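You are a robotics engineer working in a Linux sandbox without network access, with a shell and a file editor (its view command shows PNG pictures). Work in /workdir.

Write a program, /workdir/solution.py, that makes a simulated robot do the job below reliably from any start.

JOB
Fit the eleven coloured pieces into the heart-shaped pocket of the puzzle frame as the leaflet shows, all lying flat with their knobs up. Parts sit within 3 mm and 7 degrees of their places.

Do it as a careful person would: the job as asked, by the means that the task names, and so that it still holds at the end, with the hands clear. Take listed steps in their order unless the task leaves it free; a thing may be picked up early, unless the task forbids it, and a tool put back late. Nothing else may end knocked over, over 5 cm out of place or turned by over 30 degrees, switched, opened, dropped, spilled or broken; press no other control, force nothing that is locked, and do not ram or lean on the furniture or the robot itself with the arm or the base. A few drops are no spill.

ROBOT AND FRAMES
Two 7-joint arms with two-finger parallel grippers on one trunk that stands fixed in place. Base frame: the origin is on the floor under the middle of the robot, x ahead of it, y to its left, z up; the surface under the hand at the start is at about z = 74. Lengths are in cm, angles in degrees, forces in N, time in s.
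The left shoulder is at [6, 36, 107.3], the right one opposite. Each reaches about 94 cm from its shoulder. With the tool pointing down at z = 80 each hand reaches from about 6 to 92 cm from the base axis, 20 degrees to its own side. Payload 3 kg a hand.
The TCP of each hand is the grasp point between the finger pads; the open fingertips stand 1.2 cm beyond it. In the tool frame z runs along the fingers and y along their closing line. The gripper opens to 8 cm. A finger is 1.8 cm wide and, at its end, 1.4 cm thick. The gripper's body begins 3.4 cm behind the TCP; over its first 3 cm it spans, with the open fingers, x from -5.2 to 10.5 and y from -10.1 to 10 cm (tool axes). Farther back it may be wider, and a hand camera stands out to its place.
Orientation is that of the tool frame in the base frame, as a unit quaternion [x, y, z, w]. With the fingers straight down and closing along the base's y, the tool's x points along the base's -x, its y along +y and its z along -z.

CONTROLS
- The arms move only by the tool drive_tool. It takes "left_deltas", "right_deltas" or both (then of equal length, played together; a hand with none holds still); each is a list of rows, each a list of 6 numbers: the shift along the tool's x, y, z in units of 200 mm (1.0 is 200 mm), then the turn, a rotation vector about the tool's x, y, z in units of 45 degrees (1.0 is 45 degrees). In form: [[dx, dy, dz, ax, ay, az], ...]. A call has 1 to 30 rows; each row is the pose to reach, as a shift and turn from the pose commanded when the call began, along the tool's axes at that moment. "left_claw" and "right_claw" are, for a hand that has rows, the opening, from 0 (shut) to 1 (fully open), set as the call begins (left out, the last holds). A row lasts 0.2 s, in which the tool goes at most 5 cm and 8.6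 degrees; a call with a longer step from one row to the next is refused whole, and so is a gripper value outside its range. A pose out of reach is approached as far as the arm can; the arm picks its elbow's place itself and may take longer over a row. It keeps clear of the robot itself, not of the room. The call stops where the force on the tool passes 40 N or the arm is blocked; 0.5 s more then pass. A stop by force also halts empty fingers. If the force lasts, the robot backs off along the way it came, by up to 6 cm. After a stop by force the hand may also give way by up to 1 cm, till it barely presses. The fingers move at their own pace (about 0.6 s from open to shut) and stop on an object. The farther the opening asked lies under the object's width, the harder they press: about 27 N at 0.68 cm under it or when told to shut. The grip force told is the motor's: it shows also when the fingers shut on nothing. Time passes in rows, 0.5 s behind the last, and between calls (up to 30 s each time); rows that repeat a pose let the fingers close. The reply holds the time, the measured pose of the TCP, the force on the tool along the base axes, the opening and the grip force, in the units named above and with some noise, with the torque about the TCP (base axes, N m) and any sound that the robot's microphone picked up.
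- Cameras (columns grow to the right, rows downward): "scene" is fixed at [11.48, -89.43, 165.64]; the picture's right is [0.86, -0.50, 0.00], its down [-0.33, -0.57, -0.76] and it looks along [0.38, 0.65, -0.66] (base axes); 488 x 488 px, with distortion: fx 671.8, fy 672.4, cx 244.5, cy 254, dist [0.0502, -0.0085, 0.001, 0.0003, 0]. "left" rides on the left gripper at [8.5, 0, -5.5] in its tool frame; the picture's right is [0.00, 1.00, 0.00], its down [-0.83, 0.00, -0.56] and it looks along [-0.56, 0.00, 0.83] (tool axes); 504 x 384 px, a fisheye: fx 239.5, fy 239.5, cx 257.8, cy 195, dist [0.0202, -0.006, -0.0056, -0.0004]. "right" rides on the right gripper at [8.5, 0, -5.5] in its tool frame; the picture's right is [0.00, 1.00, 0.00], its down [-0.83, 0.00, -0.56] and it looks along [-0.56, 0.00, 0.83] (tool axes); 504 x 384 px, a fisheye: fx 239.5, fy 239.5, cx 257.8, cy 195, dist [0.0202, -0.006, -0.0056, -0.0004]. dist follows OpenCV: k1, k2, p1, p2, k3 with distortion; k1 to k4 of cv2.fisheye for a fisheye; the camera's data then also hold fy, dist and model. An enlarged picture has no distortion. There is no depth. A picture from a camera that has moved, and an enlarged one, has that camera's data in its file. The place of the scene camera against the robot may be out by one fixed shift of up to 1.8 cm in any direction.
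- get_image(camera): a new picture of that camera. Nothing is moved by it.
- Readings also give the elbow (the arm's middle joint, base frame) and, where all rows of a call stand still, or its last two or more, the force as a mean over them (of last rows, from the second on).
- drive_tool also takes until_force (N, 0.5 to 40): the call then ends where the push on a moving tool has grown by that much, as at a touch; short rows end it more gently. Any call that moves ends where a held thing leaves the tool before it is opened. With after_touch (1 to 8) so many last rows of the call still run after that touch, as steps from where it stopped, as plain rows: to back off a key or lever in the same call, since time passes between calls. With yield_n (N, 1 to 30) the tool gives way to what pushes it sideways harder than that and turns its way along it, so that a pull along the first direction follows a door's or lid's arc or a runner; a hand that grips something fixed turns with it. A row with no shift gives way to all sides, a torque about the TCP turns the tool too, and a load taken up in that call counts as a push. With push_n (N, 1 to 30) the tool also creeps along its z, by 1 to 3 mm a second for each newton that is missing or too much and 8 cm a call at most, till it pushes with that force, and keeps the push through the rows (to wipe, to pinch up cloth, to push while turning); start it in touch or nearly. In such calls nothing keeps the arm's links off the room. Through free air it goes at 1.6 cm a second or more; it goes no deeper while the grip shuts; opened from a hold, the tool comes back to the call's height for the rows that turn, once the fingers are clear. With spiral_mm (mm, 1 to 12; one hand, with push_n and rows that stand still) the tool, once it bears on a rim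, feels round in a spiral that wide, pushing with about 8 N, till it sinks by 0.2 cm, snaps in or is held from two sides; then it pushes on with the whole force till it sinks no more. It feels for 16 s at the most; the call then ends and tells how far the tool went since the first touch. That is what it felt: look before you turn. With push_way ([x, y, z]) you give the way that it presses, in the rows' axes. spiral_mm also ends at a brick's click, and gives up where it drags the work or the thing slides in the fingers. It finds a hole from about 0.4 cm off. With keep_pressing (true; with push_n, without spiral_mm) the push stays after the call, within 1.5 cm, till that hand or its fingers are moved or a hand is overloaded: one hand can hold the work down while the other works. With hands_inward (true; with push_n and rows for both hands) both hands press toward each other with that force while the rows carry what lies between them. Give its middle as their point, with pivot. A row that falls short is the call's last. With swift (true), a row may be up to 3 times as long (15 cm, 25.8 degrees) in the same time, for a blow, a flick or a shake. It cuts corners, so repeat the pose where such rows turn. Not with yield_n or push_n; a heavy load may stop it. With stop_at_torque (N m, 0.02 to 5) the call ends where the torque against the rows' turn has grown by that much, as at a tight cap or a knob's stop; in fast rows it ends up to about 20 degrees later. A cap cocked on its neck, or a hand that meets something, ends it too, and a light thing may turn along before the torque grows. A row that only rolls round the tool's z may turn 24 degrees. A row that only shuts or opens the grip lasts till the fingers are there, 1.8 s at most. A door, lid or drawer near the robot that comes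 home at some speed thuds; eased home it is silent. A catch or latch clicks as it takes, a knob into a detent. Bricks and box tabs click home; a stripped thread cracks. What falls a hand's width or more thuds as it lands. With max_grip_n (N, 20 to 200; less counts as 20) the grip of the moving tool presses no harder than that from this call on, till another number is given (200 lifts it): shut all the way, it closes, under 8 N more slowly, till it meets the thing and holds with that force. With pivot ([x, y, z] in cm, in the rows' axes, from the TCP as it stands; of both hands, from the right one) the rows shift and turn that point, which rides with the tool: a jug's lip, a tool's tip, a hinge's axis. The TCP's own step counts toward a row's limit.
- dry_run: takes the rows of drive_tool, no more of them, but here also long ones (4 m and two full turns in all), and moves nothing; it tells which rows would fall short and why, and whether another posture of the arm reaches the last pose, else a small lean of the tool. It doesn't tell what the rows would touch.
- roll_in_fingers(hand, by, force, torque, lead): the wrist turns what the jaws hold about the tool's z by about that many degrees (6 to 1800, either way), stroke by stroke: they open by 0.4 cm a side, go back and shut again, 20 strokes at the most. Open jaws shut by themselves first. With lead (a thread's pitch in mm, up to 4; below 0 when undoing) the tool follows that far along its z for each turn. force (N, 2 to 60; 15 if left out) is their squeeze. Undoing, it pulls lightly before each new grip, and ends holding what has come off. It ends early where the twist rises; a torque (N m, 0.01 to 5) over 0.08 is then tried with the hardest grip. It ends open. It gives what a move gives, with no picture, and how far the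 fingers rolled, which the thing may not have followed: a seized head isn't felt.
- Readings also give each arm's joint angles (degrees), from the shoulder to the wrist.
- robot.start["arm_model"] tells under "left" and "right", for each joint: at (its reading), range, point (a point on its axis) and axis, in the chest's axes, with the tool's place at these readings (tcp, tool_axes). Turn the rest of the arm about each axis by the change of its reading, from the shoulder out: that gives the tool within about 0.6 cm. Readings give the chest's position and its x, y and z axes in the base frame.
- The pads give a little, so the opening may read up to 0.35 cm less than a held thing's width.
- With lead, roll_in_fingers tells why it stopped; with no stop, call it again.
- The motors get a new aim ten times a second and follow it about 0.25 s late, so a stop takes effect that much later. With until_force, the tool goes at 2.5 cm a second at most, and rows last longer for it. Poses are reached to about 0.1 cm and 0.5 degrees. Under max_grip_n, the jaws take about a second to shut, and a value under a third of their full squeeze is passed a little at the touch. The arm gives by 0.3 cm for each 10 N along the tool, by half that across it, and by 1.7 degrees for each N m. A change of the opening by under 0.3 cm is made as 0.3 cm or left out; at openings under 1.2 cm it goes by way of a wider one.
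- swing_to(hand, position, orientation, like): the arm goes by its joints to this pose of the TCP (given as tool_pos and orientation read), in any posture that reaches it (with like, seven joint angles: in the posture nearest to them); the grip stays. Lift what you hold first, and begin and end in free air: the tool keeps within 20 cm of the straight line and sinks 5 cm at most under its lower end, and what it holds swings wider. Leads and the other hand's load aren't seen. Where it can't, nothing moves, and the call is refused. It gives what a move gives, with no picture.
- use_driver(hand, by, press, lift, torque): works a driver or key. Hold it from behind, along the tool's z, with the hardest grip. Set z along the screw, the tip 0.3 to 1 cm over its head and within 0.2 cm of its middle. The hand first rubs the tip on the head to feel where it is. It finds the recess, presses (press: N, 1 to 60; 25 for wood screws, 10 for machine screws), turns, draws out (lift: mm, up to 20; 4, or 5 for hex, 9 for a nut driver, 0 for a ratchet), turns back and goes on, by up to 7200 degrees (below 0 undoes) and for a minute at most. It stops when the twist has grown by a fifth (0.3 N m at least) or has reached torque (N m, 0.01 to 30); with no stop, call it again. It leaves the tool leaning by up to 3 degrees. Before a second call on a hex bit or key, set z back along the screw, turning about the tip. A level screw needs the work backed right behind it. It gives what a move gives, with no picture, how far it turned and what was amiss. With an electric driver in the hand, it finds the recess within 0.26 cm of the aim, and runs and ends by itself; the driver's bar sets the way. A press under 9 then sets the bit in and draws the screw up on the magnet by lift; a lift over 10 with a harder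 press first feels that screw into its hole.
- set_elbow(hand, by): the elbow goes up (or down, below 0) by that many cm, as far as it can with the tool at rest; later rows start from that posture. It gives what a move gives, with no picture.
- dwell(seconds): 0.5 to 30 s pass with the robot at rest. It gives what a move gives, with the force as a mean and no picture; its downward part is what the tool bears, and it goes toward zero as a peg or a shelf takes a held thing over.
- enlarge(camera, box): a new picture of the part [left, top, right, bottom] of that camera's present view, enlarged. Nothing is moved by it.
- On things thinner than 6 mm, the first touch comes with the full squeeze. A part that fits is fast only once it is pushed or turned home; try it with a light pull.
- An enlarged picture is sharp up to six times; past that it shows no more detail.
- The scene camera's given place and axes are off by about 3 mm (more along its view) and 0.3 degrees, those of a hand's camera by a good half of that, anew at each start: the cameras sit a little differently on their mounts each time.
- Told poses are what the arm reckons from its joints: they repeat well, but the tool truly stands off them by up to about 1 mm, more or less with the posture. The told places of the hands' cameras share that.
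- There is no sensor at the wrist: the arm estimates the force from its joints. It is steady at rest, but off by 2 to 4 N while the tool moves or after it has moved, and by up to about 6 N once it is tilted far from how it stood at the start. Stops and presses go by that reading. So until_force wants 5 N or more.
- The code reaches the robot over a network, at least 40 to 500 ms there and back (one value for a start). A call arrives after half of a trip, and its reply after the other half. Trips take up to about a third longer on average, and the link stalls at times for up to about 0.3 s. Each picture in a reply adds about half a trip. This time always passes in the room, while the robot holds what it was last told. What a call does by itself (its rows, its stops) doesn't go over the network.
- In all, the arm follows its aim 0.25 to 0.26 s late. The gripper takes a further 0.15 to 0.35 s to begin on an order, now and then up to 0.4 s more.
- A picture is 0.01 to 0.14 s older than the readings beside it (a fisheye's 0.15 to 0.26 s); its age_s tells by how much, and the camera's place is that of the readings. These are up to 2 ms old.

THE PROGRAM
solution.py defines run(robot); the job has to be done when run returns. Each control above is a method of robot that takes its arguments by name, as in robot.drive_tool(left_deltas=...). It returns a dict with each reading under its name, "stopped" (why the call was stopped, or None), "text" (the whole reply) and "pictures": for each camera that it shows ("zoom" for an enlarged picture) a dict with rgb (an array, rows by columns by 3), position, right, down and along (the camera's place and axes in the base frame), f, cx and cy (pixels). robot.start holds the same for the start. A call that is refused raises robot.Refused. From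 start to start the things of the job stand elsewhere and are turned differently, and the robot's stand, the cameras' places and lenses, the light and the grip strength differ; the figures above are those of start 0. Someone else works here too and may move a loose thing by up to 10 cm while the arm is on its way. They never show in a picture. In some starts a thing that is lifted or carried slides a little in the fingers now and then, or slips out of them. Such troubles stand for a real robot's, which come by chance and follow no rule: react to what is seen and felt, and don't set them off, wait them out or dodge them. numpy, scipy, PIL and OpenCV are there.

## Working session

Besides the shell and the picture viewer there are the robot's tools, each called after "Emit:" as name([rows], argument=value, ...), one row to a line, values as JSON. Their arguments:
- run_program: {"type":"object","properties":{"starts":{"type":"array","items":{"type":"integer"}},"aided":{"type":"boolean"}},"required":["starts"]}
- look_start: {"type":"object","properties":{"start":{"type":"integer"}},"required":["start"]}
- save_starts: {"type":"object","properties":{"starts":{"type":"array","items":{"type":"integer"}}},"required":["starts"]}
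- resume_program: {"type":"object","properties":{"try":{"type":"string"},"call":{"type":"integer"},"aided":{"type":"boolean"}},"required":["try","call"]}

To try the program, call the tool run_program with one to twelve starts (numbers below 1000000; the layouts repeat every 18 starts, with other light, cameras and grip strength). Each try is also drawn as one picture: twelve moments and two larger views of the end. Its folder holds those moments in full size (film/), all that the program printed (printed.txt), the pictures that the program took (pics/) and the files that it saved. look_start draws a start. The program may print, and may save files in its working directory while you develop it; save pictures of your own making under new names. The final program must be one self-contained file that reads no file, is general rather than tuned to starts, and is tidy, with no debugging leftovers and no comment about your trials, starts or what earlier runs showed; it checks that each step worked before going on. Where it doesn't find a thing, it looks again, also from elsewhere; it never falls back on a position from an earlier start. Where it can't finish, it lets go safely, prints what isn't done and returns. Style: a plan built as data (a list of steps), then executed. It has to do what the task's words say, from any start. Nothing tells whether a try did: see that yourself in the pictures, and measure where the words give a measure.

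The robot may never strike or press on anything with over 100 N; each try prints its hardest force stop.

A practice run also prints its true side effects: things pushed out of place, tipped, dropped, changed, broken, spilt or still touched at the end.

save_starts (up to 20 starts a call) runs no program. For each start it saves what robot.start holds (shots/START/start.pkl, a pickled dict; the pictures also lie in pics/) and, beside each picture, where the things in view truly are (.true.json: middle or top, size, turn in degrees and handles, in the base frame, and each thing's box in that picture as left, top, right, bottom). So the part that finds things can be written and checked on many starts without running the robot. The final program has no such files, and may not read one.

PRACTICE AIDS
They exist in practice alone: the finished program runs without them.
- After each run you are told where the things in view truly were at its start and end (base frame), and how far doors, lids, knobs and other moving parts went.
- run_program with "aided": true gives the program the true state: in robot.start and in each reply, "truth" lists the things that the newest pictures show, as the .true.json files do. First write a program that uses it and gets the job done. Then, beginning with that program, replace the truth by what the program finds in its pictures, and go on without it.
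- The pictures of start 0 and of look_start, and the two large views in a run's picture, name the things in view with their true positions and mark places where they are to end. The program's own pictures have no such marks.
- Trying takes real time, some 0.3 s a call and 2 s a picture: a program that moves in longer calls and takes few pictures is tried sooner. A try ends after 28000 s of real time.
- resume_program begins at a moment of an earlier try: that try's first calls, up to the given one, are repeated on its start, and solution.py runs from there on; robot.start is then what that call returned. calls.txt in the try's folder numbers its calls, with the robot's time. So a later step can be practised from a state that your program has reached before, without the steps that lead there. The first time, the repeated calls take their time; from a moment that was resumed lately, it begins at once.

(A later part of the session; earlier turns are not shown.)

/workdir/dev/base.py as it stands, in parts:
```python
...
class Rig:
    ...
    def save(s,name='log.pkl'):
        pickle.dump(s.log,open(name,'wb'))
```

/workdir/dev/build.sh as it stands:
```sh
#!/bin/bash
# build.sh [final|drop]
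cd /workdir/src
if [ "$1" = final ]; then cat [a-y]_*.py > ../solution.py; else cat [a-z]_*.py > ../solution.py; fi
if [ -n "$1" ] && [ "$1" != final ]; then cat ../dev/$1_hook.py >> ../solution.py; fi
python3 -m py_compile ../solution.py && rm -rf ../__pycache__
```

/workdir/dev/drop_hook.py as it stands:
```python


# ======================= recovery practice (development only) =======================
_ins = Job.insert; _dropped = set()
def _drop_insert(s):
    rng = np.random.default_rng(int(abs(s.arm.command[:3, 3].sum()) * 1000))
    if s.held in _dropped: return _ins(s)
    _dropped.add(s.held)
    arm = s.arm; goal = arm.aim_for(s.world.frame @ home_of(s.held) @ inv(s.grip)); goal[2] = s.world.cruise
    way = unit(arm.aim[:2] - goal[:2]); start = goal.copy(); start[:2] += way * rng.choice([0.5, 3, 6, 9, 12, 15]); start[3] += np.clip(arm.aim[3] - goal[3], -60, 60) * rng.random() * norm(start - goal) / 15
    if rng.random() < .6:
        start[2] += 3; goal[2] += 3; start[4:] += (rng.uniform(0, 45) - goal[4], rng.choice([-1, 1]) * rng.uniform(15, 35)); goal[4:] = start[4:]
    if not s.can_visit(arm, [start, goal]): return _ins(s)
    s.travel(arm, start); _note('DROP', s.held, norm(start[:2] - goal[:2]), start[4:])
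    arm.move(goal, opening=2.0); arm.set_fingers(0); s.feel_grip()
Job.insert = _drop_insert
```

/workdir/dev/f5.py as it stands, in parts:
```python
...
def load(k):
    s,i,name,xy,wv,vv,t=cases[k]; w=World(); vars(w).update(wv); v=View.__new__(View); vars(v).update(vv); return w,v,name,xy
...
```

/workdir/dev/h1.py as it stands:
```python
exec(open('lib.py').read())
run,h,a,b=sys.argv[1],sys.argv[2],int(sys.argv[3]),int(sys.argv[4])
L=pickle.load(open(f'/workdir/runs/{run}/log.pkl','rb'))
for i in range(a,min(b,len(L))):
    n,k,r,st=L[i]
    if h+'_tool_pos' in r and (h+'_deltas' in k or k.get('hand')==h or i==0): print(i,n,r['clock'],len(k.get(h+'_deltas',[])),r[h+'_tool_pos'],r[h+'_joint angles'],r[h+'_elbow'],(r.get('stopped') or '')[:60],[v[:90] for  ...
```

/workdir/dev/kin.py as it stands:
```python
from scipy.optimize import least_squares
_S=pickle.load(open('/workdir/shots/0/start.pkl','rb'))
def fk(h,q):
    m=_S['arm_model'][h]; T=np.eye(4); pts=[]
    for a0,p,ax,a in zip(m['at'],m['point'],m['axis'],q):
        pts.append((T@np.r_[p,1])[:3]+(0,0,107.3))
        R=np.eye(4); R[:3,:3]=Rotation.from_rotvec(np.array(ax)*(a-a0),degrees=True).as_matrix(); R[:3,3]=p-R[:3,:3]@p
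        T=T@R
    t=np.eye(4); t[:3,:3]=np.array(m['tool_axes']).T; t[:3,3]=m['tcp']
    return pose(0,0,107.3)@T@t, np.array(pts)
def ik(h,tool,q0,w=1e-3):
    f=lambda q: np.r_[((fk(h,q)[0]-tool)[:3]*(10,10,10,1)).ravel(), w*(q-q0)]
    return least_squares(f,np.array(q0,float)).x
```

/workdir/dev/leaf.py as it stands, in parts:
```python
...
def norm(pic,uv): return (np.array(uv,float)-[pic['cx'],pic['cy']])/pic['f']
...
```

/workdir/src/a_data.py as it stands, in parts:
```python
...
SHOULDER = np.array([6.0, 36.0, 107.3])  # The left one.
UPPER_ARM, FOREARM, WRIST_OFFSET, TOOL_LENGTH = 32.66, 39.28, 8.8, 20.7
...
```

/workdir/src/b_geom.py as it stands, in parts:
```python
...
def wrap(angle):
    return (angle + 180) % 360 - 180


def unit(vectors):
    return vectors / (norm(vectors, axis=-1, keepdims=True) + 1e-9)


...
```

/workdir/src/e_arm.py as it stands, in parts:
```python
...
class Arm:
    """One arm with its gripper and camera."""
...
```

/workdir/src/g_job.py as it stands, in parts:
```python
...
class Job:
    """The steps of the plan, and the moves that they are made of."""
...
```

```bash
cd /workdir/dev; cat >> drop_hook.py <<'E'
_sv = Job.survey
def _sv_abort(s):
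    try: _sv(s)
    except Impasse as e:
        if 'not found' in str(e): raise RuntimeError(str(e))
        raise
Job.survey = _sv_abort
E
./build.sh drop
```

```text
(no output)
```

Emit:
run_program(starts=[1,16,23,24], aided=true)

```text
start 1: the program ran to its end; ended at 1410 s after 668 calls; force stops 0; side effects: none; picture: runs/017_start1/film.png
truly, at the start (base frame, cm): puzzle frame middle [66.7, -0.3, 74.9], turned -91.0 degrees; puzzle piece middle [62.8, 30.3, 75.5], turned 155.0 degrees; puzzle piece middle [76.0, -22.7, 75.5], turned -117.0 degrees; puzzle piece middle [51.0, 1.3, 75.5], turned 152.0 degrees; puzzle piece middle [69.7, -36.5, 75.5], turned 14.0 degrees; puzzle piece middle [57.9, -39.7, 75.5], turned 96.0 degrees; puzzle piece middle [62.5, -23.7, 75.5], turned -47.0 degrees; puzzle piece middle [66.5, 20.1, 75.5], turned -158.0 degrees; puzzle piece middle [48.4, -23.5, 75.5], turned 133.0 degrees; puzzle piece middle [75.2, 34.3, 75.5], turned 90.0 degrees; puzzle piece middle [39.4, 27.9, 75.5], turned 14.0 degrees; puzzle piece middle [75.5, 19.3, 75.5], turned -40.0 degrees; leaflet middle [93.5, 0.7, 87.3], turned -89.0 degrees
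truly, at the end (base frame, cm): puzzle frame middle [66.7, -0.3, 74.9], turned -91.0 degrees; puzzle piece middle [72.3, 1.8, 76.6], turned -90.0 degrees; puzzle piece middle [71.8, -2.8, 76.6], turned -90.0 degrees; puzzle piece middle [72.6, 5.8, 76.6], turned -90.0 degrees; puzzle piece middle [71.2, -6.7, 76.6], turned -90.0 degrees; puzzle piece middle [68.1, 5.6, 76.6], turned -90.0 degrees; puzzle piece middle [68.0, -5.2, 76.6], turned -90.0 degrees; puzzle piece middle [68.4, 0.5, 76.6], turned -90.0 degrees; puzzle piece middle [65.0, 3.5, 76.6], turned -90.0 degrees; puzzle piece middle [64.1, -4.4, 76.6], turned -91.0 degrees; puzzle piece middle [65.1, -0.7, 76.6], turned -90.0 degrees; puzzle piece middle [61.4, 0.0, 76.6], turned -90.0 degrees
fit blue: the blue piece isn't in the fingers as it should be
fit black: row 9 steps farther than a row can; nothing moved
fit pink: the pink piece isn't in the fingers as it should be
fit orange: the orange piece isn't in the fingers as it should be
fit white: the white piece isn't in the fingers as it should be
fit green: the green piece isn't in the fingers as it should be
fit teal: the teal piece isn't in the fingers as it should be
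fit red: row 15 steps farther than a row can; nothing moved
brown: 0.7 mm and 0.2 degrees off
blue: 0.5 mm and 0.2 degrees off
black: 1.4 mm and 0.3 degrees off
pink: 1.3 mm and 0.1 degrees off
orange: 0.5 mm and 0.1 degrees off
white: 1.0 mm and 0.3 degrees off
green: 1.8 mm and 0.4 degrees off
purple: 1.6 mm and 0.7 degrees off
teal: 0.0 mm and 0.2 degrees off
yellow: 1.5 mm and 0.7 degrees off
red: 0.4 mm and 0.2 degrees off
All eleven pieces lie in their places.
real 1970 s, cpu 352 s {'clock': 1409.6, 'n': 666, 'elbowleft': 37.9, 'lowleft': 117.1, 'elbowright': 39.2, 'lowright': 117.8, 'share': 1.0}

start 16: the program ran to its end; ended at 1961 s after 814 calls; force stops 0; side effects: none; picture: runs/017_start16/film.png
truly, at the start (base frame, cm): puzzle frame middle [63.9, -10.9, 74.9], turned -92.0 degrees; puzzle piece middle [92.4, 18.7, 75.5], turned 121.0 degrees; puzzle piece middle [80.0, -38.6, 75.5], turned -178.0 degrees; puzzle piece middle [56.1, 5.4, 75.5], turned 41.0 degrees; puzzle piece middle [70.0, -31.1, 75.5], turned -178.0 degrees; puzzle piece middle [78.1, -30.1, 75.5], turned -109.0 degrees; puzzle piece middle [59.7, -34.7, 75.5], turned -77.0 degrees; puzzle piece middle [47.6, -2.8, 75.5], turned 114.0 degrees; puzzle piece middle [41.5, -34.7, 75.5], turned 141.0 degrees; puzzle piece middle [57.0, 20.0, 75.5], turned -169.0 degrees; puzzle piece middle [77.9, 13.2, 75.5], turned -179.0 degrees; puzzle piece middle [64.8, 9.6, 75.5], turned -80.0 degrees; leaflet middle [94.7, -11.2, 87.3], turned -86.0 degrees
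truly, at the end (base frame, cm): puzzle frame middle [63.8, -10.8, 74.9], turned -92.0 degrees; puzzle piece middle [69.4, -8.8, 76.6], turned -92.0 degrees; puzzle piece middle [68.9, -13.6, 76.6], turned -93.0 degrees; puzzle piece middle [69.8, -4.7, 76.6], turned -90.0 degrees; puzzle piece middle [68.3, -17.5, 76.6], turned -94.0 degrees; puzzle piece middle [65.4, -4.9, 76.6], turned -92.0 degrees; puzzle piece middle [65.1, -15.9, 76.6], turned -93.0 degrees; puzzle piece middle [65.6, -10.1, 76.6], turned -92.0 degrees; puzzle piece middle [62.1, -7.0, 76.6], turned -92.0 degrees; puzzle piece middle [61.1, -14.8, 76.6], turned -92.0 degrees; puzzle piece middle [62.2, -11.2, 76.6], turned -92.0 degrees; puzzle piece middle [58.5, -10.4, 76.6], turned -92.0 degrees
fit blue: the blue piece isn't in the fingers as it should be
fit pink: the pink piece isn't in the fingers as it should be
fit orange: the orange piece isn't in the fingers as it should be
fit white: the white piece isn't in the fingers as it should be
fit green: the green piece isn't in the fingers as it should be
fit purple: the purple piece isn't in the fingers as it should be
fit purple: the purple piece isn't where it was
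fit teal: the teal piece isn't in the fingers as it should be
fit yellow: the yellow piece isn't in the fingers as it should be
fit red: the red piece isn't in the fingers as it should be
brown: 0.6 mm and 0.1 degrees off
blue: 1.2 mm and 0.0 degrees off
black: 0.5 mm and 0.1 degrees off
pink: 1.2 mm and 0.2 degrees off
orange: 0.5 mm and 0.3 degrees off
white: 0.4 mm and 0.0 degrees off
green: 0.7 mm and 0.7 degrees off
purple: 1.3 mm and 2.2 degrees off
teal: 1.4 mm and 2.4 degrees off
yellow: 1.4 mm and 0.9 degrees off
red: 0.7 mm and 0.1 degrees off
All eleven pieces lie in their places.
real 2909 s, cpu 813 s {'clock': 1961.0, 'n': 814, 'elbowleft': 37.2, 'lowleft': 104.9, 'elbowright': 52.9, 'lowright': 114.3, 'share': 0.9}

start 23: the program ran to its end; ended at 1458 s after 667 calls; force stops 0; side effects: none; picture: runs/017_start23/film.png
truly, at the start (base frame, cm): puzzle frame middle [69.4, -8.6, 74.9], turned -91.0 degrees; puzzle piece middle [86.0, 17.5, 75.5], turned 61.0 degrees; puzzle piece middle [74.8, -50.7, 75.5], turned -123.0 degrees; puzzle piece middle [66.8, 31.5, 75.5], turned 83.0 degrees; puzzle piece middle [75.9, -38.5, 75.5], turned 120.0 degrees; puzzle piece middle [84.6, -31.0, 75.5], turned 11.0 degrees; puzzle piece middle [56.6, -31.0, 75.5], turned 40.0 degrees; puzzle piece middle [72.6, 12.3, 75.5], turned -134.0 degrees; puzzle piece middle [61.0, -41.3, 75.5], turned -61.0 degrees; puzzle piece middle [84.8, 4.1, 75.5], turned 176.0 degrees; puzzle piece middle [70.2, 23.2, 75.5], turned 88.0 degrees; puzzle piece middle [50.9, 7.5, 75.5], turned -113.0 degrees
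truly, at the end (base frame, cm): puzzle frame middle [69.4, -8.6, 74.9], turned -91.0 degrees; puzzle piece middle [74.9, -6.5, 76.6], turned -91.0 degrees; puzzle piece middle [74.4, -11.1, 76.6], turned -91.0 degrees; puzzle piece middle [75.4, -2.5, 76.6], turned -91.0 degrees; puzzle piece middle [74.0, -15.2, 76.6], turned -93.0 degrees; puzzle piece middle [71.0, -2.6, 76.6], turned -91.0 degrees; puzzle piece middle [70.6, -13.5, 76.6], turned -91.0 degrees; puzzle piece middle [71.1, -7.8, 76.6], turned -91.0 degrees; puzzle piece middle [67.7, -4.7, 76.6], turned -91.0 degrees; puzzle piece middle [66.8, -12.7, 76.6], turned -91.0 degrees; puzzle piece middle [67.8, -8.9, 76.6], turned -91.0 degrees; puzzle piece middle [64.1, -8.3, 76.6], turned -91.0 degrees
fit blue: the blue piece isn't in the fingers as it should be
fit black: the black piece isn't in the fingers as it should be
fit pink: the pink piece isn't in the fingers as it should be
fit orange: the orange piece isn't in the fingers as it should be
fit green: the green piece isn't in the fingers as it should be
fit purple: the purple piece isn't in the fingers as it should be
fit teal: the teal piece isn't in the fingers as it should be
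fit yellow: the yellow piece isn't in the fingers as it should be
brown: 0.8 mm and 0.2 degrees off
blue: 0.7 mm and 0.1 degrees off
black: 1.6 mm and 0.0 degrees off
pink: 1.4 mm and 0.0 degrees off
orange: 0.8 mm and 0.3 degrees off
white: 1.1 mm and 0.0 degrees off
green: 1.6 mm and 0.0 degrees off
purple: 0.3 mm and 1.8 degrees off
teal: 0.9 mm and 0.3 degrees off
yellow: 1.1 mm and 0.2 degrees off
red: 0.4 mm and 0.2 degrees off
All eleven pieces lie in their places.
real 1982 s, cpu 346 s {'clock': 1457.4, 'n': 667, 'elbowleft': 37.2, 'lowleft': 110.8, 'elbowright': 41.3, 'lowright': 99.9, 'share': 0.8}

start 24: the program ran to its end; ended at 1624 s after 761 calls; force stops 0; side effects: none; picture: runs/017_start24/film.png
truly, at the start (base frame, cm): puzzle frame middle [75.6, -10.1, 74.9], turned -90.0 degrees; puzzle piece middle [90.3, 11.9, 75.5], turned -40.0 degrees; puzzle piece middle [75.3, -40.9, 75.5], turned -103.0 degrees; puzzle piece middle [76.7, 18.3, 75.5], turned 78.0 degrees; puzzle piece middle [76.0, -30.0, 75.5], turned -158.0 degrees; puzzle piece middle [84.9, -37.0, 75.5], turned -139.0 degrees; puzzle piece middle [64.5, -28.3, 75.5], turned -80.0 degrees; puzzle piece middle [63.0, 9.5, 75.5], turned 163.0 degrees; puzzle piece middle [66.1, -41.1, 75.5], turned -20.0 degrees; puzzle piece middle [63.6, 24.3, 75.5], turned -59.0 degrees; puzzle piece middle [85.6, 21.3, 75.5], turned -128.0 degrees; puzzle piece middle [75.1, 31.1, 75.5], turned 89.0 degrees
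truly, at the end (base frame, cm): puzzle frame middle [69.3, -6.8, 74.9], turned -89.0 degrees; puzzle piece middle [74.8, -4.6, 76.6], turned -90.0 degrees; puzzle piece middle [74.4, -9.2, 76.6], turned -89.0 degrees; puzzle piece middle [74.8, -0.5, 76.6], turned -89.0 degrees; puzzle piece middle [74.1, -13.3, 76.6], turned -90.0 degrees; puzzle piece middle [70.5, -0.9, 76.6], turned -89.0 degrees; puzzle piece middle [70.7, -11.8, 76.6], turned -89.0 degrees; puzzle piece middle [71.0, -6.1, 76.6], turned -89.0 degrees; puzzle piece middle [67.4, -3.1, 76.6], turned -89.0 degrees; puzzle piece middle [66.8, -11.0, 76.6], turned -89.0 degrees; puzzle piece middle [67.6, -7.3, 76.6], turned -90.0 degrees; puzzle piece middle [64.0, -6.6, 76.6], turned -89.0 degrees
fit brown: the brown piece isn't in the fingers as it should be
fit blue: the blue piece isn't in the fingers as it should be
fit pink: the pink piece isn't in the fingers as it should be
fit orange: the orange piece isn't in the fingers as it should be
fit white: the white piece isn't in the fingers as it should be
fit purple: the purple piece isn't in the fingers as it should be
fit purple: the purple piece isn't where it was
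fit teal: the teal piece isn't in the fingers as it should be
fit yellow: the yellow piece isn't in the fingers as it should be
fit red: the red piece isn't in the fingers as it should be
brown: 0.7 mm and 0.1 degrees off
blue: 1.3 mm and 0.0 degrees off
black: 1.2 mm and 0.1 degrees off
pink: 0.6 mm and 0.0 degrees off
orange: 1.4 mm and 0.5 degrees off
white: 0.8 mm and 0.0 degrees off
green: 0.6 mm and 0.1 degrees off
purple: 0.9 mm and 1.1 degrees off
teal: 1.6 mm and 0.8 degrees off
yellow: 1.3 mm and 0.1 degrees off
red: 0.6 mm and 0.2 degrees off
All eleven pieces lie in their places.
real 2224 s, cpu 424 s {'clock': 1623.5, 'n': 761, 'elbowleft': 37.3, 'lowleft': 104.9, 'elbowright': 37.9, 'lowright': 108.3, 'share': 0.9}
```

```bash
cd /workdir/runs; for s in 1 16 23 24; do echo == $s; grep -E "DROP|MISHAP|STOP|identify_fallen|pinch|best_fit|set_down" 017_start$s/trace.txt | cut -c1-140 | grep -v "isn't in the fingers" | awk '!/identify_fallen/ || $NF>0.6' | head -70; done
```

```text
== 1
 136.8 DROP blue 8.999999999714245 [-0.08 -0.13]
 169.9 #94 identify_fallen blue [60.55 -3.97] [  60.16   -4.39   76.1  -108.26] lean 6.0 share 0.99
 202.4 #97 best_fit blue [  60.19   -4.38   76.12 -108.17] lean 5.8 share 0.94
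 235.3 #110 set_down False
 318.8 #156 set_down False
 340.5 #166 identify_fallen black [39.99  2.6 ] [ 39.98   2.51  73.99 -26.16] lean 2.8 share 0.94
 453.8 DROP pink 5.999999999845474 [ 0.17 -0.13]
 481.8 #228 identify_fallen pink [68.85  0.36] [ 67.54   0.36  75.78 -58.76] lean 26.3 share 0.85
 510.4 #231 identify_fallen pink [67.54  0.36] [68.3   0.13 74.42 97.91] lean 119.3 share 0.88
 540.1 #235 identify_fallen pink [68.3   0.13] [ 67.5    0.37  75.76 -59.81] lean 26.5 share 0.96
 567.0 #238 best_fit pink [ 67.53   0.42  75.82 -59.9 ] lean 26.6 share 0.93
 601.2 #252 set_down False
 670.0 DROP orange 8.999999999806313 [23.11 26.51]
 700.5 #307 identify_fallen orange [70.07 -1.48] [ 69.48  -1.56  75.64 -75.23] lean 17.5 share 0.93
 733.9 #312 best_fit orange [ 69.51  -1.66  75.67 -75.36] lean 17.6 share 1.00
 765.1 #325 set_down False
 820.9 DROP white 14.999999999235618 [-0.08  0.01]
 920.8 DROP green 8.999999999533204 [-0.02 -0.17]
1063.2 DROP teal 14.999999999314525 [0.01 0.09]
1094.3 #520 identify_fallen teal [59.42  2.34] [  59.33    3.01   76.16 -111.56] lean 6.1 share 0.96
1128.0 #524 best_fit teal [  59.3     3.     76.16 -111.02] lean 8.9 share 0.93
1158.5 #537 set_down False
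1282.5 #611 set_down False
1304.2 #621 identify_fallen red [39.91 -2.61] [ 40.03  -2.51  74.04 174.16] lean 2.1 share 0.97
== 16
 120.6 DROP blue 2.9999999999128195 [ 0.07 -0.05]
 150.5 #95 identify_fallen blue [62.81 -7.76] [ 62.18  -8.16  75.81 -82.09] lean 20.7 share 0.98
 182.6 #100 best_fit blue [ 62.15  -8.22  75.68 -82.48] lean 20.5 share 0.99
 212.5 #113 set_down False
 311.9 DROP pink 11.999999999650962 [-0.04  0.  ]
 337.9 #197 identify_fallen pink [60.88 -2.9 ] [  60.5    -3.37   75.88 -113.64] lean 0.8 share 0.99
 412.5 DROP orange 0.4999999999823147 [0.06 0.11]
 436.8 #249 identify_fallen orange [66.52 -5.26] [ 66.11  -5.48  75.14 -93.04] lean 1.1 share 0.99
 523.6 DROP white 14.999999999224725 [ 9.93 32.6 ]
1026.8 #381 identify_fallen white [46.06 -3.37] [ 45.63  -3.79  76.32 -56.17] lean 124.9 share 0.97
1072.8 #392 choose_pinch white left [ 46.57  -3.51  77.6  -67.01  -0.    -0.  ] 4.036892068282088
1076.2 #394 best_fit white [ 45.61  -3.86  76.22 -56.44] lean 124.8 share 0.96
1087.5 #399 pinch white white 1.12
1109.6 #405 set_down True
1168.2 DROP green 2.9999999998472933 [0.01 0.14]
1192.0 #461 identify_fallen green [ 65.27 -17.39] [ 64.8  -17.49  75.66 -98.4 ] lean 13.2 share 0.93
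1225.8 #464 best_fit green [ 64.65 -17.5   75.7  -98.66] lean 12.8 share 0.88
1255.7 #477 set_down False
1307.7 DROP purple 0.49999999996374983 [-0.01 -0.08]
1336.1 #529 identify_fallen purple [ 69.65 -16.32] [ 69.51 -16.12  76.41 -23.47] lean 152.0 share 0.99
1336.1 #530 choose_pinch purple right [ 68.85 -16.69  77.5   -0.52  -0.    -0.  ] 5.844637872154617
1369.3 #532 best_fit purple [ 69.3  -15.94  77.   -20.99] lean 161.9 share 0.45
1369.3 #532 MISHAP the purple piece isn't where it was
1393.4 #543 identify_fallen purple [ 69.68 -16.23] [ 69.56 -16.12  75.46 -77.29] lean 13.6 share 0.89
1429.3 #546 best_fit purple [ 69.64 -16.22  75.48 -77.23] lean 15.1 share 0.90
1460.6 #559 set_down False
1514.0 DROP teal 14.999999999113006 [ 25.28 -30.91]
1603.1 DROP yellow 2.999999999890907 [-0.05  0.1 ]
1629.5 #669 identify_fallen yellow [70.27 -8.76] [69.71 -9.49 77.66 81.77] lean 136.0 share 0.91
1629.5 #670 choose_pinch yellow right [68.93 -8.85 78.68 45.7  -0.    0.  ] 4.772085809733357
1661.5 #672 best_fit yellow [69.71 -9.48 77.68 81.99] lean 136.3 share 0.92
1672.8 #677 pinch yellow yellow 1.14
1702.8 #684 set_down True
1794.3 #735 set_down False
1815.5 DROP red 0.49999999997865907 [22.76 33.37]
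1841.2 #762 identify_fallen red [70.42 -8.81] [  69.98   -9.32   75.92 -111.14] lean 18.8 share 0.95
1873.6 #765 best_fit red [  69.99   -9.33   75.92 -110.57] lean 19.4 share 0.89
1908.5 #779 set_down False
== 23
 131.0 DROP blue 0.4999999999864984 [38.7  20.56]
 161.8 #91 identify_fallen blue [69.09 -7.56] [ 68.85  -7.56  75.06 -82.74] lean 1.6 share 0.97
 248.2 DROP black 8.999999999722547 [ 4.29 16.18]
 280.9 #145 identify_fallen black [69.34 -0.08] [ 69.02  -0.08  75.91 -73.62] lean 0.3 share 0.89
 385.4 DROP pink 8.999999999620975 [35.03 -0.05]
 414.4 #200 identify_fallen pink [72.77 -7.25] [ 72.48  -7.23  75.1  -73.46] lean 1.6 share 0.96
 501.6 DROP orange 8.999999999708075 [18.32 24.24]
 531.7 #252 identify_fallen orange [ 71.31 -13.05] [ 70.53 -13.    75.66 -61.66] lean 18.0 share 0.97
 558.6 #255 best_fit orange [ 70.49 -13.    75.66 -61.  ] lean 17.9 share 0.80
 590.5 #268 set_down False
 701.7 DROP green 2.9999999998681743 [23.37 18.07]
 728.8 #349 identify_fallen green [ 75.78 -12.99] [ 75.23 -12.17  77.21 -33.34] lean 124.0 share 0.98
 728.8 #350 choose_pinch green right [ 74.88 -13.17  78.51 153.36  -0.    -0.  ] 4.1015050824013946
 759.4 #352 best_fit green [ 75.19 -12.19  77.28 -33.28] lean 123.1 share 0.84
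 772.1 #357 pinch green green 1.16
 796.9 #363 set_down True
 862.7 DROP purple 11.999999999488091 [ 28.9  -17.79]
 894.2 #418 identify_fallen purple [ 71.26 -21.55] [  71.95  -21.84   76.31 -131.45] lean 125.8 share 1.00
 931.6 #427 choose_pinch purple right [ 71.32 -20.66  77.59  66.14  -0.     0.  ] 4.233049254068976
 937.4 #429 best_fit purple [  71.97  -21.78   76.26 -131.71] lean 126.6 share 0.92
 950.2 #434 pinch purple purple 1.16
 973.6 #440 set_down True
1053.2 DROP teal 2.9999999999147 [ 8.17 -0.12]
1086.8 #499 identify_fallen teal [75.64 -0.53] [ 74.66  -0.55  76.25 -83.07] lean 7.8 share 0.99
1114.8 #502 best_fit teal [ 74.68  -0.5   76.19 -83.04] lean 8.0 share 0.93
1146.2 #515 set_down False
1211.1 DROP yellow 0.49999999998738665 [36.51 26.52]
1238.6 #569 identify_fallen yellow [ 75.76 -11.44] [  74.91  -11.75   75.87 -118.4 ] lean 17.7 share 0.96
1268.4 #572 best_fit yellow [  74.9   -11.77   75.87 -118.28] lean 17.4 share 0.92
1300.8 #585 set_down False
1384.5 #629 set_down False
== 24
  93.6 DROP brown 11.99999999970755 [8.08 0.  ]
 179.9 DROP blue 11.999999999680567 [ 0.19 -0.15]
 210.5 #118 identify_fallen blue [ 67.93 -14.16] [ 67.37 -14.28  75.89 -52.52] lean 0.7 share 0.94
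 332.8 DROP pink 8.999999999746422 [ 0.22 -0.07]
 361.3 #198 identify_fallen pink [ 67.24 -10.31] [ 64.67  -3.76  78.46 -69.74] lean 103.9 share 0.61
 394.7 #201 identify_fallen pink [64.3  -1.48] [65.74 -1.12 77.17 17.94] lean 89.2 share 0.94
 394.7 #202 choose_pinch pink left [65.68  0.48 79.69 25.2  -0.   -0.  ] 4.82379937288352
 426.3 #204 best_fit pink [65.93 -1.15 77.   41.31] lean 91.7 share 0.71
 438.1 #209 pinch pink pink 1.1
 461.5 #215 set_down True
 530.2 DROP orange 0.4999999999871854 [30.61 21.19]
 558.5 #273 identify_fallen orange [71.86 -3.16] [  71.03   -3.32   75.8  -119.72] lean 24.1 share 0.98
 586.0 #276 best_fit orange [  70.87   -3.35   75.77 -117.85] lean 25.6 share 0.83
 618.1 #290 set_down False
 675.8 DROP white 0.4999999999712728 [ 30.88 -16.34]
 705.6 #343 identify_fallen white [74.45 -7.92] [  73.98   -8.26   75.53 -120.6 ] lean 17.4 share 0.99
 732.1 #346 best_fit white [  73.95   -8.24   75.66 -120.5 ] lean 17.2 share 0.90
 762.3 #359 set_down False
 850.1 DROP purple 5.999999999644167 [0.28 0.03]
 880.6 #437 identify_fallen purple [ 76.11 -18.47] [ 76.06 -18.69  75.78 -69.17] lean 131.2 share 0.93
 918.3 #445 choose_pinch purple right [ 75.43 -17.71  77.33   6.31  -0.    -0.  ] 4.444070177472496
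 922.5 #447 best_fit purple [ 75.91 -18.79  76.48 -63.43] lean 128.0 share 0.75
 934.8 #452 pinch purple purple 1.13
 958.9 #459 set_down True
 963.2 #462 MISHAP the purple piece isn't where it was
 989.7 #473 identify_fallen purple [46.4  0.3] [  45.86    0.41   76.29 -136.49] lean 124.0 share 1.00
1034.4 #482 choose_pinch purple left [ 46.95   0.36  77.61 -90.97  -0.    -0.  ] 4.129340623128971
1037.9 #484 best_fit purple [  45.85    0.38   76.17 -140.71] lean 123.6 share 0.93
1049.8 #489 pinch purple purple 1.12
1071.7 #495 set_down True
1153.4 DROP teal 8.99999999953141 [32.6  20.36]
1254.0 DROP yellow 0.4999999999842013 [0.19 0.04]
1283.1 #617 identify_fallen yellow [75.19 -9.17] [ 74.34  -9.64  76.04 -85.37] lean 25.6 share 0.95
1320.4 #622 best_fit yellow [ 74.22  -9.82  75.91 -84.51] lean 27.0 share 0.82
1352.5 #635 set_down False
1444.2 #682 set_down False
1471.0 DROP red 8.999999999672252 [ 0.08 -0.1 ]
1499.5 #710 identify_fallen red [70.6  -2.82] [  68.94   -3.67   77.53 -100.44] lean 38.8 share 0.99
1537.4 #714 best_fit red [  68.99   -3.65   77.55 -100.35] lean 37.0 share 0.91
1567.7 #727 set_down False
```

```bash
cd /workdir/runs; grep -E "survey|calibrate|MISHAP" 017_start24/trace.txt | cut -c1-150 | head -5; echo; awk '$1>520 && $1<1030' 017_start16/trace.txt | cut -c1-150; cd ../dev; python3 - <<'E'
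exec(open('lib.py').read()); exec(open('kin.py').read())
L=pickle.load(open('/workdir/runs/017_start16/log.pkl','rb'))
for i,(n,k,r,_) in enumerate(L):
    if 'right_elbow' in r and r['right_elbow'][1]<-41 and ('right_deltas' in k or k.get('hand')=='right'): print(i,n,r['clock'],r['right_tool_pos'],r['right_joint angles'],r['right_elbow'])
E
```

```text
   4.7 #16 survey [ 75.51  -9.95  74.   -90.  ] [ 90.75 -15.    74.     2.  ] [-58.    47.99] bro(75 31 89) blu(66 -41 -21) bla(85 21 -128) pin(63 25 
  41.6 #27 calibrate left [ 0.08 -0.15 -0.02] [-0.24  0.03 -0.03] [ 75.63 -10.16  73.97 -89.72] 1.0
  65.6 #38 calibrate right [0.04 0.03 0.19] [-0.02 -0.11 -0.05] [ 75.61 -10.03  73.99 -89.97] 1.0
  97.1 #55 MISHAP the brown piece isn't in the fingers as it should be
 110.4 #63 survey [ 69.31  -6.73  73.99 -89.47] [ 90.75 -15.    73.99   2.  ] [-58.    47.99] bro(69 7 -161) blu(66 -41 -21) bla(85 21 -128) pin(63 25

 523.6 DROP white 14.999999999224725 [ 9.93 32.6 ]
 528.4 #294 MISHAP the white piece isn't in the fingers as it should be
 558.2 #308 identify_fallen white [56.17 -1.36] [ 57.1   -1.99  78.56 131.41] lean 147.7 share 0.47
 589.0 #312 identify_fallen white [72.12 -2.53] [  70.82   -3.07   78.68 -163.92] lean 179.2 share 0.55
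 618.8 #316 identify_fallen white [ 65.63 -10.14] [ 61.84 -18.72  77.45  -9.66] lean 94.3 share 0.38
 653.1 #321 identify_fallen white [59.27 -5.36] [ 57.52  -2.55  78.77 128.73] lean 154.3 share 0.47
 684.4 #325 identify_fallen white [ 58.86 -15.95] [ 55.51 -19.18  78.04  19.11] lean 153.5 share 0.47
 712.7 #329 identify_fallen white [ 68.75 -16.34] [ 72.74 -11.22  78.55  61.34] lean 112.6 share 0.55
 744.8 #333 identify_fallen white [69.17 -5.75] [72.74 -3.22 77.98 55.59] lean 129.7 share 0.51
 792.3 #345 identify_fallen white [63.21 -1.3 ] [  61.06   -2.44   78.45 -171.4 ] lean 136.6 share 0.37
 821.7 #349 identify_fallen white [72.09 -2.4 ] [71.52 -1.58 78.71 14.32] lean 133.6 share 0.50
 853.0 #353 identify_fallen white [ 65.63 -10.14] [ 71.67 -10.87  76.87  60.7 ] lean 55.1 share 0.35
 885.3 #357 identify_fallen white [59.23 -5.38] [56.48 -1.84 77.61 12.07] lean 137.9 share 0.46
 916.6 #360 identify_fallen white [ 58.82 -15.97] [ 57.07 -14.27  78.73  95.41] lean 151.7 share 0.38
 946.7 #364 identify_fallen white [ 68.71 -16.35] [ 60.74 -18.11  78.31 -21.17] lean 177.8 share 0.38
 979.0 #368 identify_fallen white [69.12 -5.76] [ 71.68  -1.7   76.63 158.22] lean 143.8 share 0.50
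1011.2 #375 identify white [ 46.47  -3.2   73.97 -90.21] share 0.46
1011.2 #376 identify white [  87.95   -0.64   73.97 -110.28] share 0.37
1026.8 #381 identify_fallen white [46.06 -3.37] [ 45.63  -3.79  76.32 -56.17] lean 124.9 share 0.97
1026.8 #381 survey [ 63.97 -10.82  73.97 -92.22] [ 85.   -13.    73.97   4.  ] [-55.85  45.  ] gre(60 -35 -76) pur(70 -31 -178) tea(56 5 40) yel(80 -3
293 drive_tool 527.2 [65.63, -10.11, 85.59] [-45.7, 70.1, 66.8, 113.2, -65.1, 28.8, -130.4] [33.01, -52.79, 115.0]
294 drive_tool 528.4 [65.63, -10.14, 85.57] [-45.7, 70.2, 66.8, 113.2, -65.2, 28.8, -130.4] [32.9, -52.79, 115.01]
295 drive_tool 529.6 [65.63, -10.13, 85.57] [-45.7, 70.1, 66.8, 113.2, -65.2, 28.8, -130.4] [32.9, -52.79, 115.01]
296 drive_tool 530.9 [65.64, -10.13, 86.63] [-46.3, 69.4, 67.9, 113.6, -64.3, 29.5, -130.5] [32.69, -52.9, 115.51]
297 drive_tool 536.7 [53.97, -21.98, 120.03] [-96.1, 23.4, 123.2, 111.4, -19.5, 82.4, 32.1] [12.0, -45.09, 138.11]
369 drive_tool 1006.1 [45.97, -22.02, 108.0] [-116.0, 29.5, 139.3, 139.7, -20.7, 64.8, 36.4] [6.41, -47.51, 137.9]
370 set_elbow 1007.6 [45.97, -21.98, 108.01] [-138.5, 23.7, 159.4, 140.4, -9.1, 62.0, 26.8] [3.71, -41.91, 139.3]
```

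```bash
cd /workdir/runs; grep -E "survey|MISHAP" 014_start24/trace.txt | cut -c1-110 | head -5; cd ../dev; cat > k1.py <<'E'
exec(open('lib.py').read()); exec(open('kin.py').read())
import matplotlib; matplotlib.use('Agg'); import matplotlib.pyplot as plt
def feats(a,tools):
        across, sideways, fingers, place = np.moveaxis(tools[..., :3, :], -1, 0)
        flange = place - TOOL_LENGTH * fingers - a.shoulder
        out = unit(flange - fingers * (flange * fingers).sum(-1, keepdims=True))
        wrist = flange - WRIST_OFFSET * out
        span = norm(wrist, axis=-1)
        corner = (span ** 2 + FOREARM ** 2 - UPPER_ARM ** 2) / (2 * span * FOREARM)
        slope = np.arccos(corner.clip(-1, 1)) - np.arcsin(wrist[..., 2] / span) + np.radians(12)
        forearm = unit(wrist * (1, 1, 0)) * np.cos(slope)[..., None]
        forearm[..., 2] = -np.sin(slope)
        skew = np.degrees(np.arcsin((forearm * np.cross(fingers, out)).sum(-1)))
        roll = np.degrees(np.arctan2(-(out * sideways).sum(-1), -(out * across).sum(-1)))
        return a.side*wrist[1], a.side*skew, wrap(a.side*roll+45), span
rows=[]
for d in sorted(glob.glob('/workdir/runs/01[347]*')):
    L=pickle.load(open(d+'/log.pkl','rb'))
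    for h,sd in (('left',1),('right',-1)):
        a=Arm.__new__(Arm); a.name=h; a.side=sd; a.shoulder=SHOULDER*(1,sd,1)
        for i,(n,k,r,_) in enumerate(L):
            if h+'_deltas' not in k or n!='drive_tool' or len(k[h+'_deltas'])<8: continue
            a.reading=r; rows.append((*feats(a,a.tool), sd*r[h+'_elbow'][1]-36, r[h+'_elbow'][2]))
R=np.array(rows); np.save('k1.npy',R)
off=R[:,4]-0.45*R[:,0]
m=np.argsort(-off)[:30]
print(np.c_[R[m],off[m]].round(1))
E
python3 k1.py 2>&1 | tail -32 || true
```

```text
   4.7 #16 survey [ 75.51  -9.95  74.   -90.  ] [ 90.75 -15.    74.     2.  ] [-57.99  47.98] bro(75 31 89) bl
  91.9 #52 MISHAP the brown piece isn't held by its knob
 118.5 #64 survey [ 75.67 -10.05  73.93 -90.04] [ 90.75 -15.    73.93   2.  ] [-57.99  45.  ] blu(66 -41 -21) 
 223.6 #121 MISHAP the blue piece isn't held by its knob
 244.3 #133 survey [ 75.64 -10.06  73.93 -90.03] [ 90.75 -15.    73.93   2.  ] [-57.99  45.  ] bla(85 21 -128)
Traceback (most recent call last):
  File "/workdir/dev/k1.py", line 2, in <module>
    import matplotlib; matplotlib.use('Agg'); import matplotlib.pyplot as plt
    ^^^^^^^^^^^^^^^^^
ModuleNotFoundError: No module named 'matplotlib'
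```

```bash
cd /workdir/dev; sed -i '/matplotlib/d' k1.py; python3 k1.py; sed -n 1,200p ../runs/017_start24/trace.txt | awk '$1>60 && $1<112' | cut -c1-170; python3 h1.py 017_start24 left 38 58;  python3 h1.py 017_start24 right 38 58; ls ../runs/017_start24/pics | grep -E "^0(3[89]|[45][0-9]|6[0-3]).*png"; grep -E "survey|MISHAP" ../runs/014_start24/trace.txt | cut -c1-60
```

```text
[[ -14.2  -24.1 -128.2   50.1   16.8  115.    23.2]
 [ -11.    -0.1   64.4   39.7   11.5  137.9   16.5]
 [ -11.5   -0.1   61.3   53.1    9.1  138.1   14.3]
 [ -23.9    0.  -111.6   60.6    0.7  125.7   11.5]
 [ -31.8    0.1 -104.1   62.3   -3.7  124.3   10.6]
 [ -26.     0.1 -135.2   51.4   -1.1  129.3   10.6]
 [ -19.2    0.1 -134.8   55.2    1.9  127.2   10.5]
 [ -22.6   -0.  -135.2   56.4    0.1  126.4   10.3]
 [ -23.5   -0.1 -135.1   53.9   -0.4  128.1   10.2]
 [ -23.4    0.3 -134.7   53.8   -0.4  128.2   10.1]
 [ -24.9    0.3 -134.7   53.1   -1.1  128.6   10.1]
 [ -19.8   -0.1 -135.1   49.9    1.2  130.4   10.1]
 [ -24.7   -0.2 -135.2   57.9   -1.1  125.3   10. ]
 [ -29.    -0.  -135.1   57.9   -3.   125.1   10. ]
 [ -27.8   -0.1 -135.    57.9   -2.5  125.2   10. ]
 [ -33.5    0.3 -134.7   58.    -5.1  124.8   10. ]
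 [ -24.8   -0.1 -135.    55.7   -1.2  126.9   10. ]
 [ -32.     0.3 -134.7   58.    -4.5  125.     9.9]
 [ -28.2    0.1 -134.9   55.1   -2.8  127.2    9.9]
 [ -32.     0.1 -134.8   58.    -4.5  125.     9.9]
 [ -30.1    0.1 -135.2   58.    -3.7  125.1    9.9]
 [ -30.3    0.1 -134.7   57.8   -3.8  125.2    9.8]
 [ -30.3   -0.2 -135.3   57.9   -3.8  125.1    9.8]
 [ -33.4   -0.2 -135.2   58.    -5.2  124.9    9.8]
 [ -31.9    0.1 -134.8   57.9   -4.6  125.1    9.8]
 [ -30.6   -0.1 -135.1   52.9   -4.   128.5    9.8]
 [ -25.6    0.  -109.6   53.5   -1.8  127.     9.7]
 [ -34.9   -0.  -134.9   55.5   -6.   126.6    9.7]
 [ -36.2    0.2 -100.3   64.1   -6.6  122.8    9.7]
 [ -34.9   -0.1 -135.3   55.5   -6.   126.6    9.7]]
  65.6 #38 calibrate right [0.04 0.03 0.19] [-0.02 -0.11 -0.05] [ 75.61 -10.03  73.99 -89.97] 1.0
  72.6 #42 choose_grasp brown left 0.0 [ 74.67  30.97  76.76 -15.79   8.    -0.  ] [  70.57   -9.8    77.86 -194.97    8.     -0.  ]
  76.2 #44 identify brown [74.74 31.07 73.96 89.31] share 0.90
  85.4 #49 pick brown brown 1.21 0.76 [-0.01  0.05  0.07] [5.0, 46.4, -0.6, 84.4, -1.4, 57.1, -10.5]
  93.6 DROP brown 11.99999999970755 [8.08 0.  ]
  97.1 #55 MISHAP the brown piece isn't in the fingers as it should be
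 110.4 #63 survey [ 69.31  -6.73  73.99 -89.47] [ 90.75 -15.    73.99   2.  ] [-58.    47.99] bro(69 7 -161) blu(66 -41 -21) bla(85 21 -128) pin(63 25 -59) ora(85 -37 -14
43 drive_tool 76.2 13 [74.62, 30.95, 82.63] [5.2, 46.2, -0.8, 84.8, -1.4, 56.9, -10.3] [34.41, 33.51, 123.2]  []
45 drive_tool 79.1 6 [74.8, 31.03, 79.2] [5.0, 50.0, -0.7, 83.4, -1.3, 54.5, -10.4] [35.4, 33.51, 121.3]  []
46 drive_tool 81.7 9 [74.84, 30.99, 76.73] [5.0, 52.9, -0.7, 82.2, -1.3, 52.8, -10.3] [36.11, 33.49, 119.81]  []
47 drive_tool 83.1 1 [74.83, 30.99, 76.72] [5.0, 52.9, -0.7, 82.2, -1.3, 52.8, -10.4] [36.11, 33.49, 119.81]  []
49 drive_tool 85.4 6 [74.77, 31.02, 82.56] [5.0, 46.4, -0.6, 84.4, -1.4, 57.1, -10.5] [34.51, 33.59, 123.12]  []
52 drive_tool 92.1 26 [71.94, 2.19, 82.62] [3.2, 53.5, 30.9, 83.7, -37.5, 44.7, -146.0] [35.3, 30.09, 120.4]  []
53 set_elbow 93.6 0 [71.83, 2.17, 82.62] [15.4, 49.1, 14.7, 85.2, -19.7, 40.1, -155.0] [33.51, 26.21, 121.98]  ['row 1']
54 drive_tool 95.5 6 [70.66, -9.78, 82.59] [25.9, 60.3, 15.5, 64.2, -20.5, 50.6, -149.8] [33.29, 20.31, 116.01]  []
55 drive_tool 97.1 1 [70.68, -9.75, 82.59] [25.9, 60.3, 15.5, 64.2, -20.5, 50.5, -149.8] [33.29, 20.31, 116.01]  []
56 drive_tool 98.5 1 [70.68, -9.75, 82.6] [25.9, 60.3, 15.5, 64.2, -20.5, 50.5, -149.8] [33.29, 20.31, 116.01]  []
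57 drive_tool 100.2 5 [70.65, -9.78, 86.61] [25.4, 56.5, 16.4, 65.2, -20.1, 53.4, -150.1] [32.8, 20.72, 118.22]  []
39 drive_tool 68.5 4 [73.5, -11.01, 93.95] [-2.5, 31.9, 20.4, 108.9, -45.3, 8.0, -145.3] [29.38, -34.19, 129.99]  []
40 set_elbow 69.8 0 [73.47, -10.89, 93.95] [7.3, 30.1, 10.8, 111.0, -28.3, 4.9, -157.7] [28.51, -31.5, 130.63]  ['row 1']
41 swing_to 72.6 0 [41.0, -32.02, 106.04] [4.8, -34.7, 1.6, 153.5, 1.0, 61.2, -84.4] [-5.2, -36.73, 138.0]  []
040_zoom.png
042_zoom.png
045_zoom.png
049_zoom.png
056_zoom.png
061_zoom.png
   4.7 #16 survey [ 75.51  -9.95  74.   -90.  ] [ 90.75 -15.
  91.9 #52 MISHAP the brown piece isn't held by its knob
 118.5 #64 survey [ 75.67 -10.05  73.93 -90.04] [ 90.75 -15.
 223.6 #121 MISHAP the blue piece isn't held by its knob
 244.3 #133 survey [ 75.64 -10.06  73.93 -90.03] [ 90.75 -15
 260.4 #138 MISHAP the right hand stopped short (stopped in 
 283.3 #149 survey [ 75.65 -10.07  73.93 -90.06] [ 90.75 -15
 294.4 #152 MISHAP the blue piece isn't where it was
 332.1 #166 survey [ 75.64 -10.04  73.93 -90.06] [ 90.75 -15
 343.4 #169 MISHAP the blue piece isn't where it was
 365.9 #180 survey [ 75.66 -10.05  73.93 -90.06] [ 90.75 -15
 377.0 #183 MISHAP the blue piece isn't where it was
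 399.8 #194 survey [ 75.64 -10.01  73.93 -90.04] [ 90.75 -15
 417.0 #198 MISHAP the blue piece isn't where it was
 451.2 #212 survey [ 75.64 -10.04  73.93 -90.05] [ 90.75 -15
 464.3 #215 MISHAP the blue piece isn't where it was
 497.7 #229 survey [ 75.66 -10.03  73.93 -90.04] [ 90.75 -15
 510.8 #232 MISHAP the blue piece isn't where it was
```

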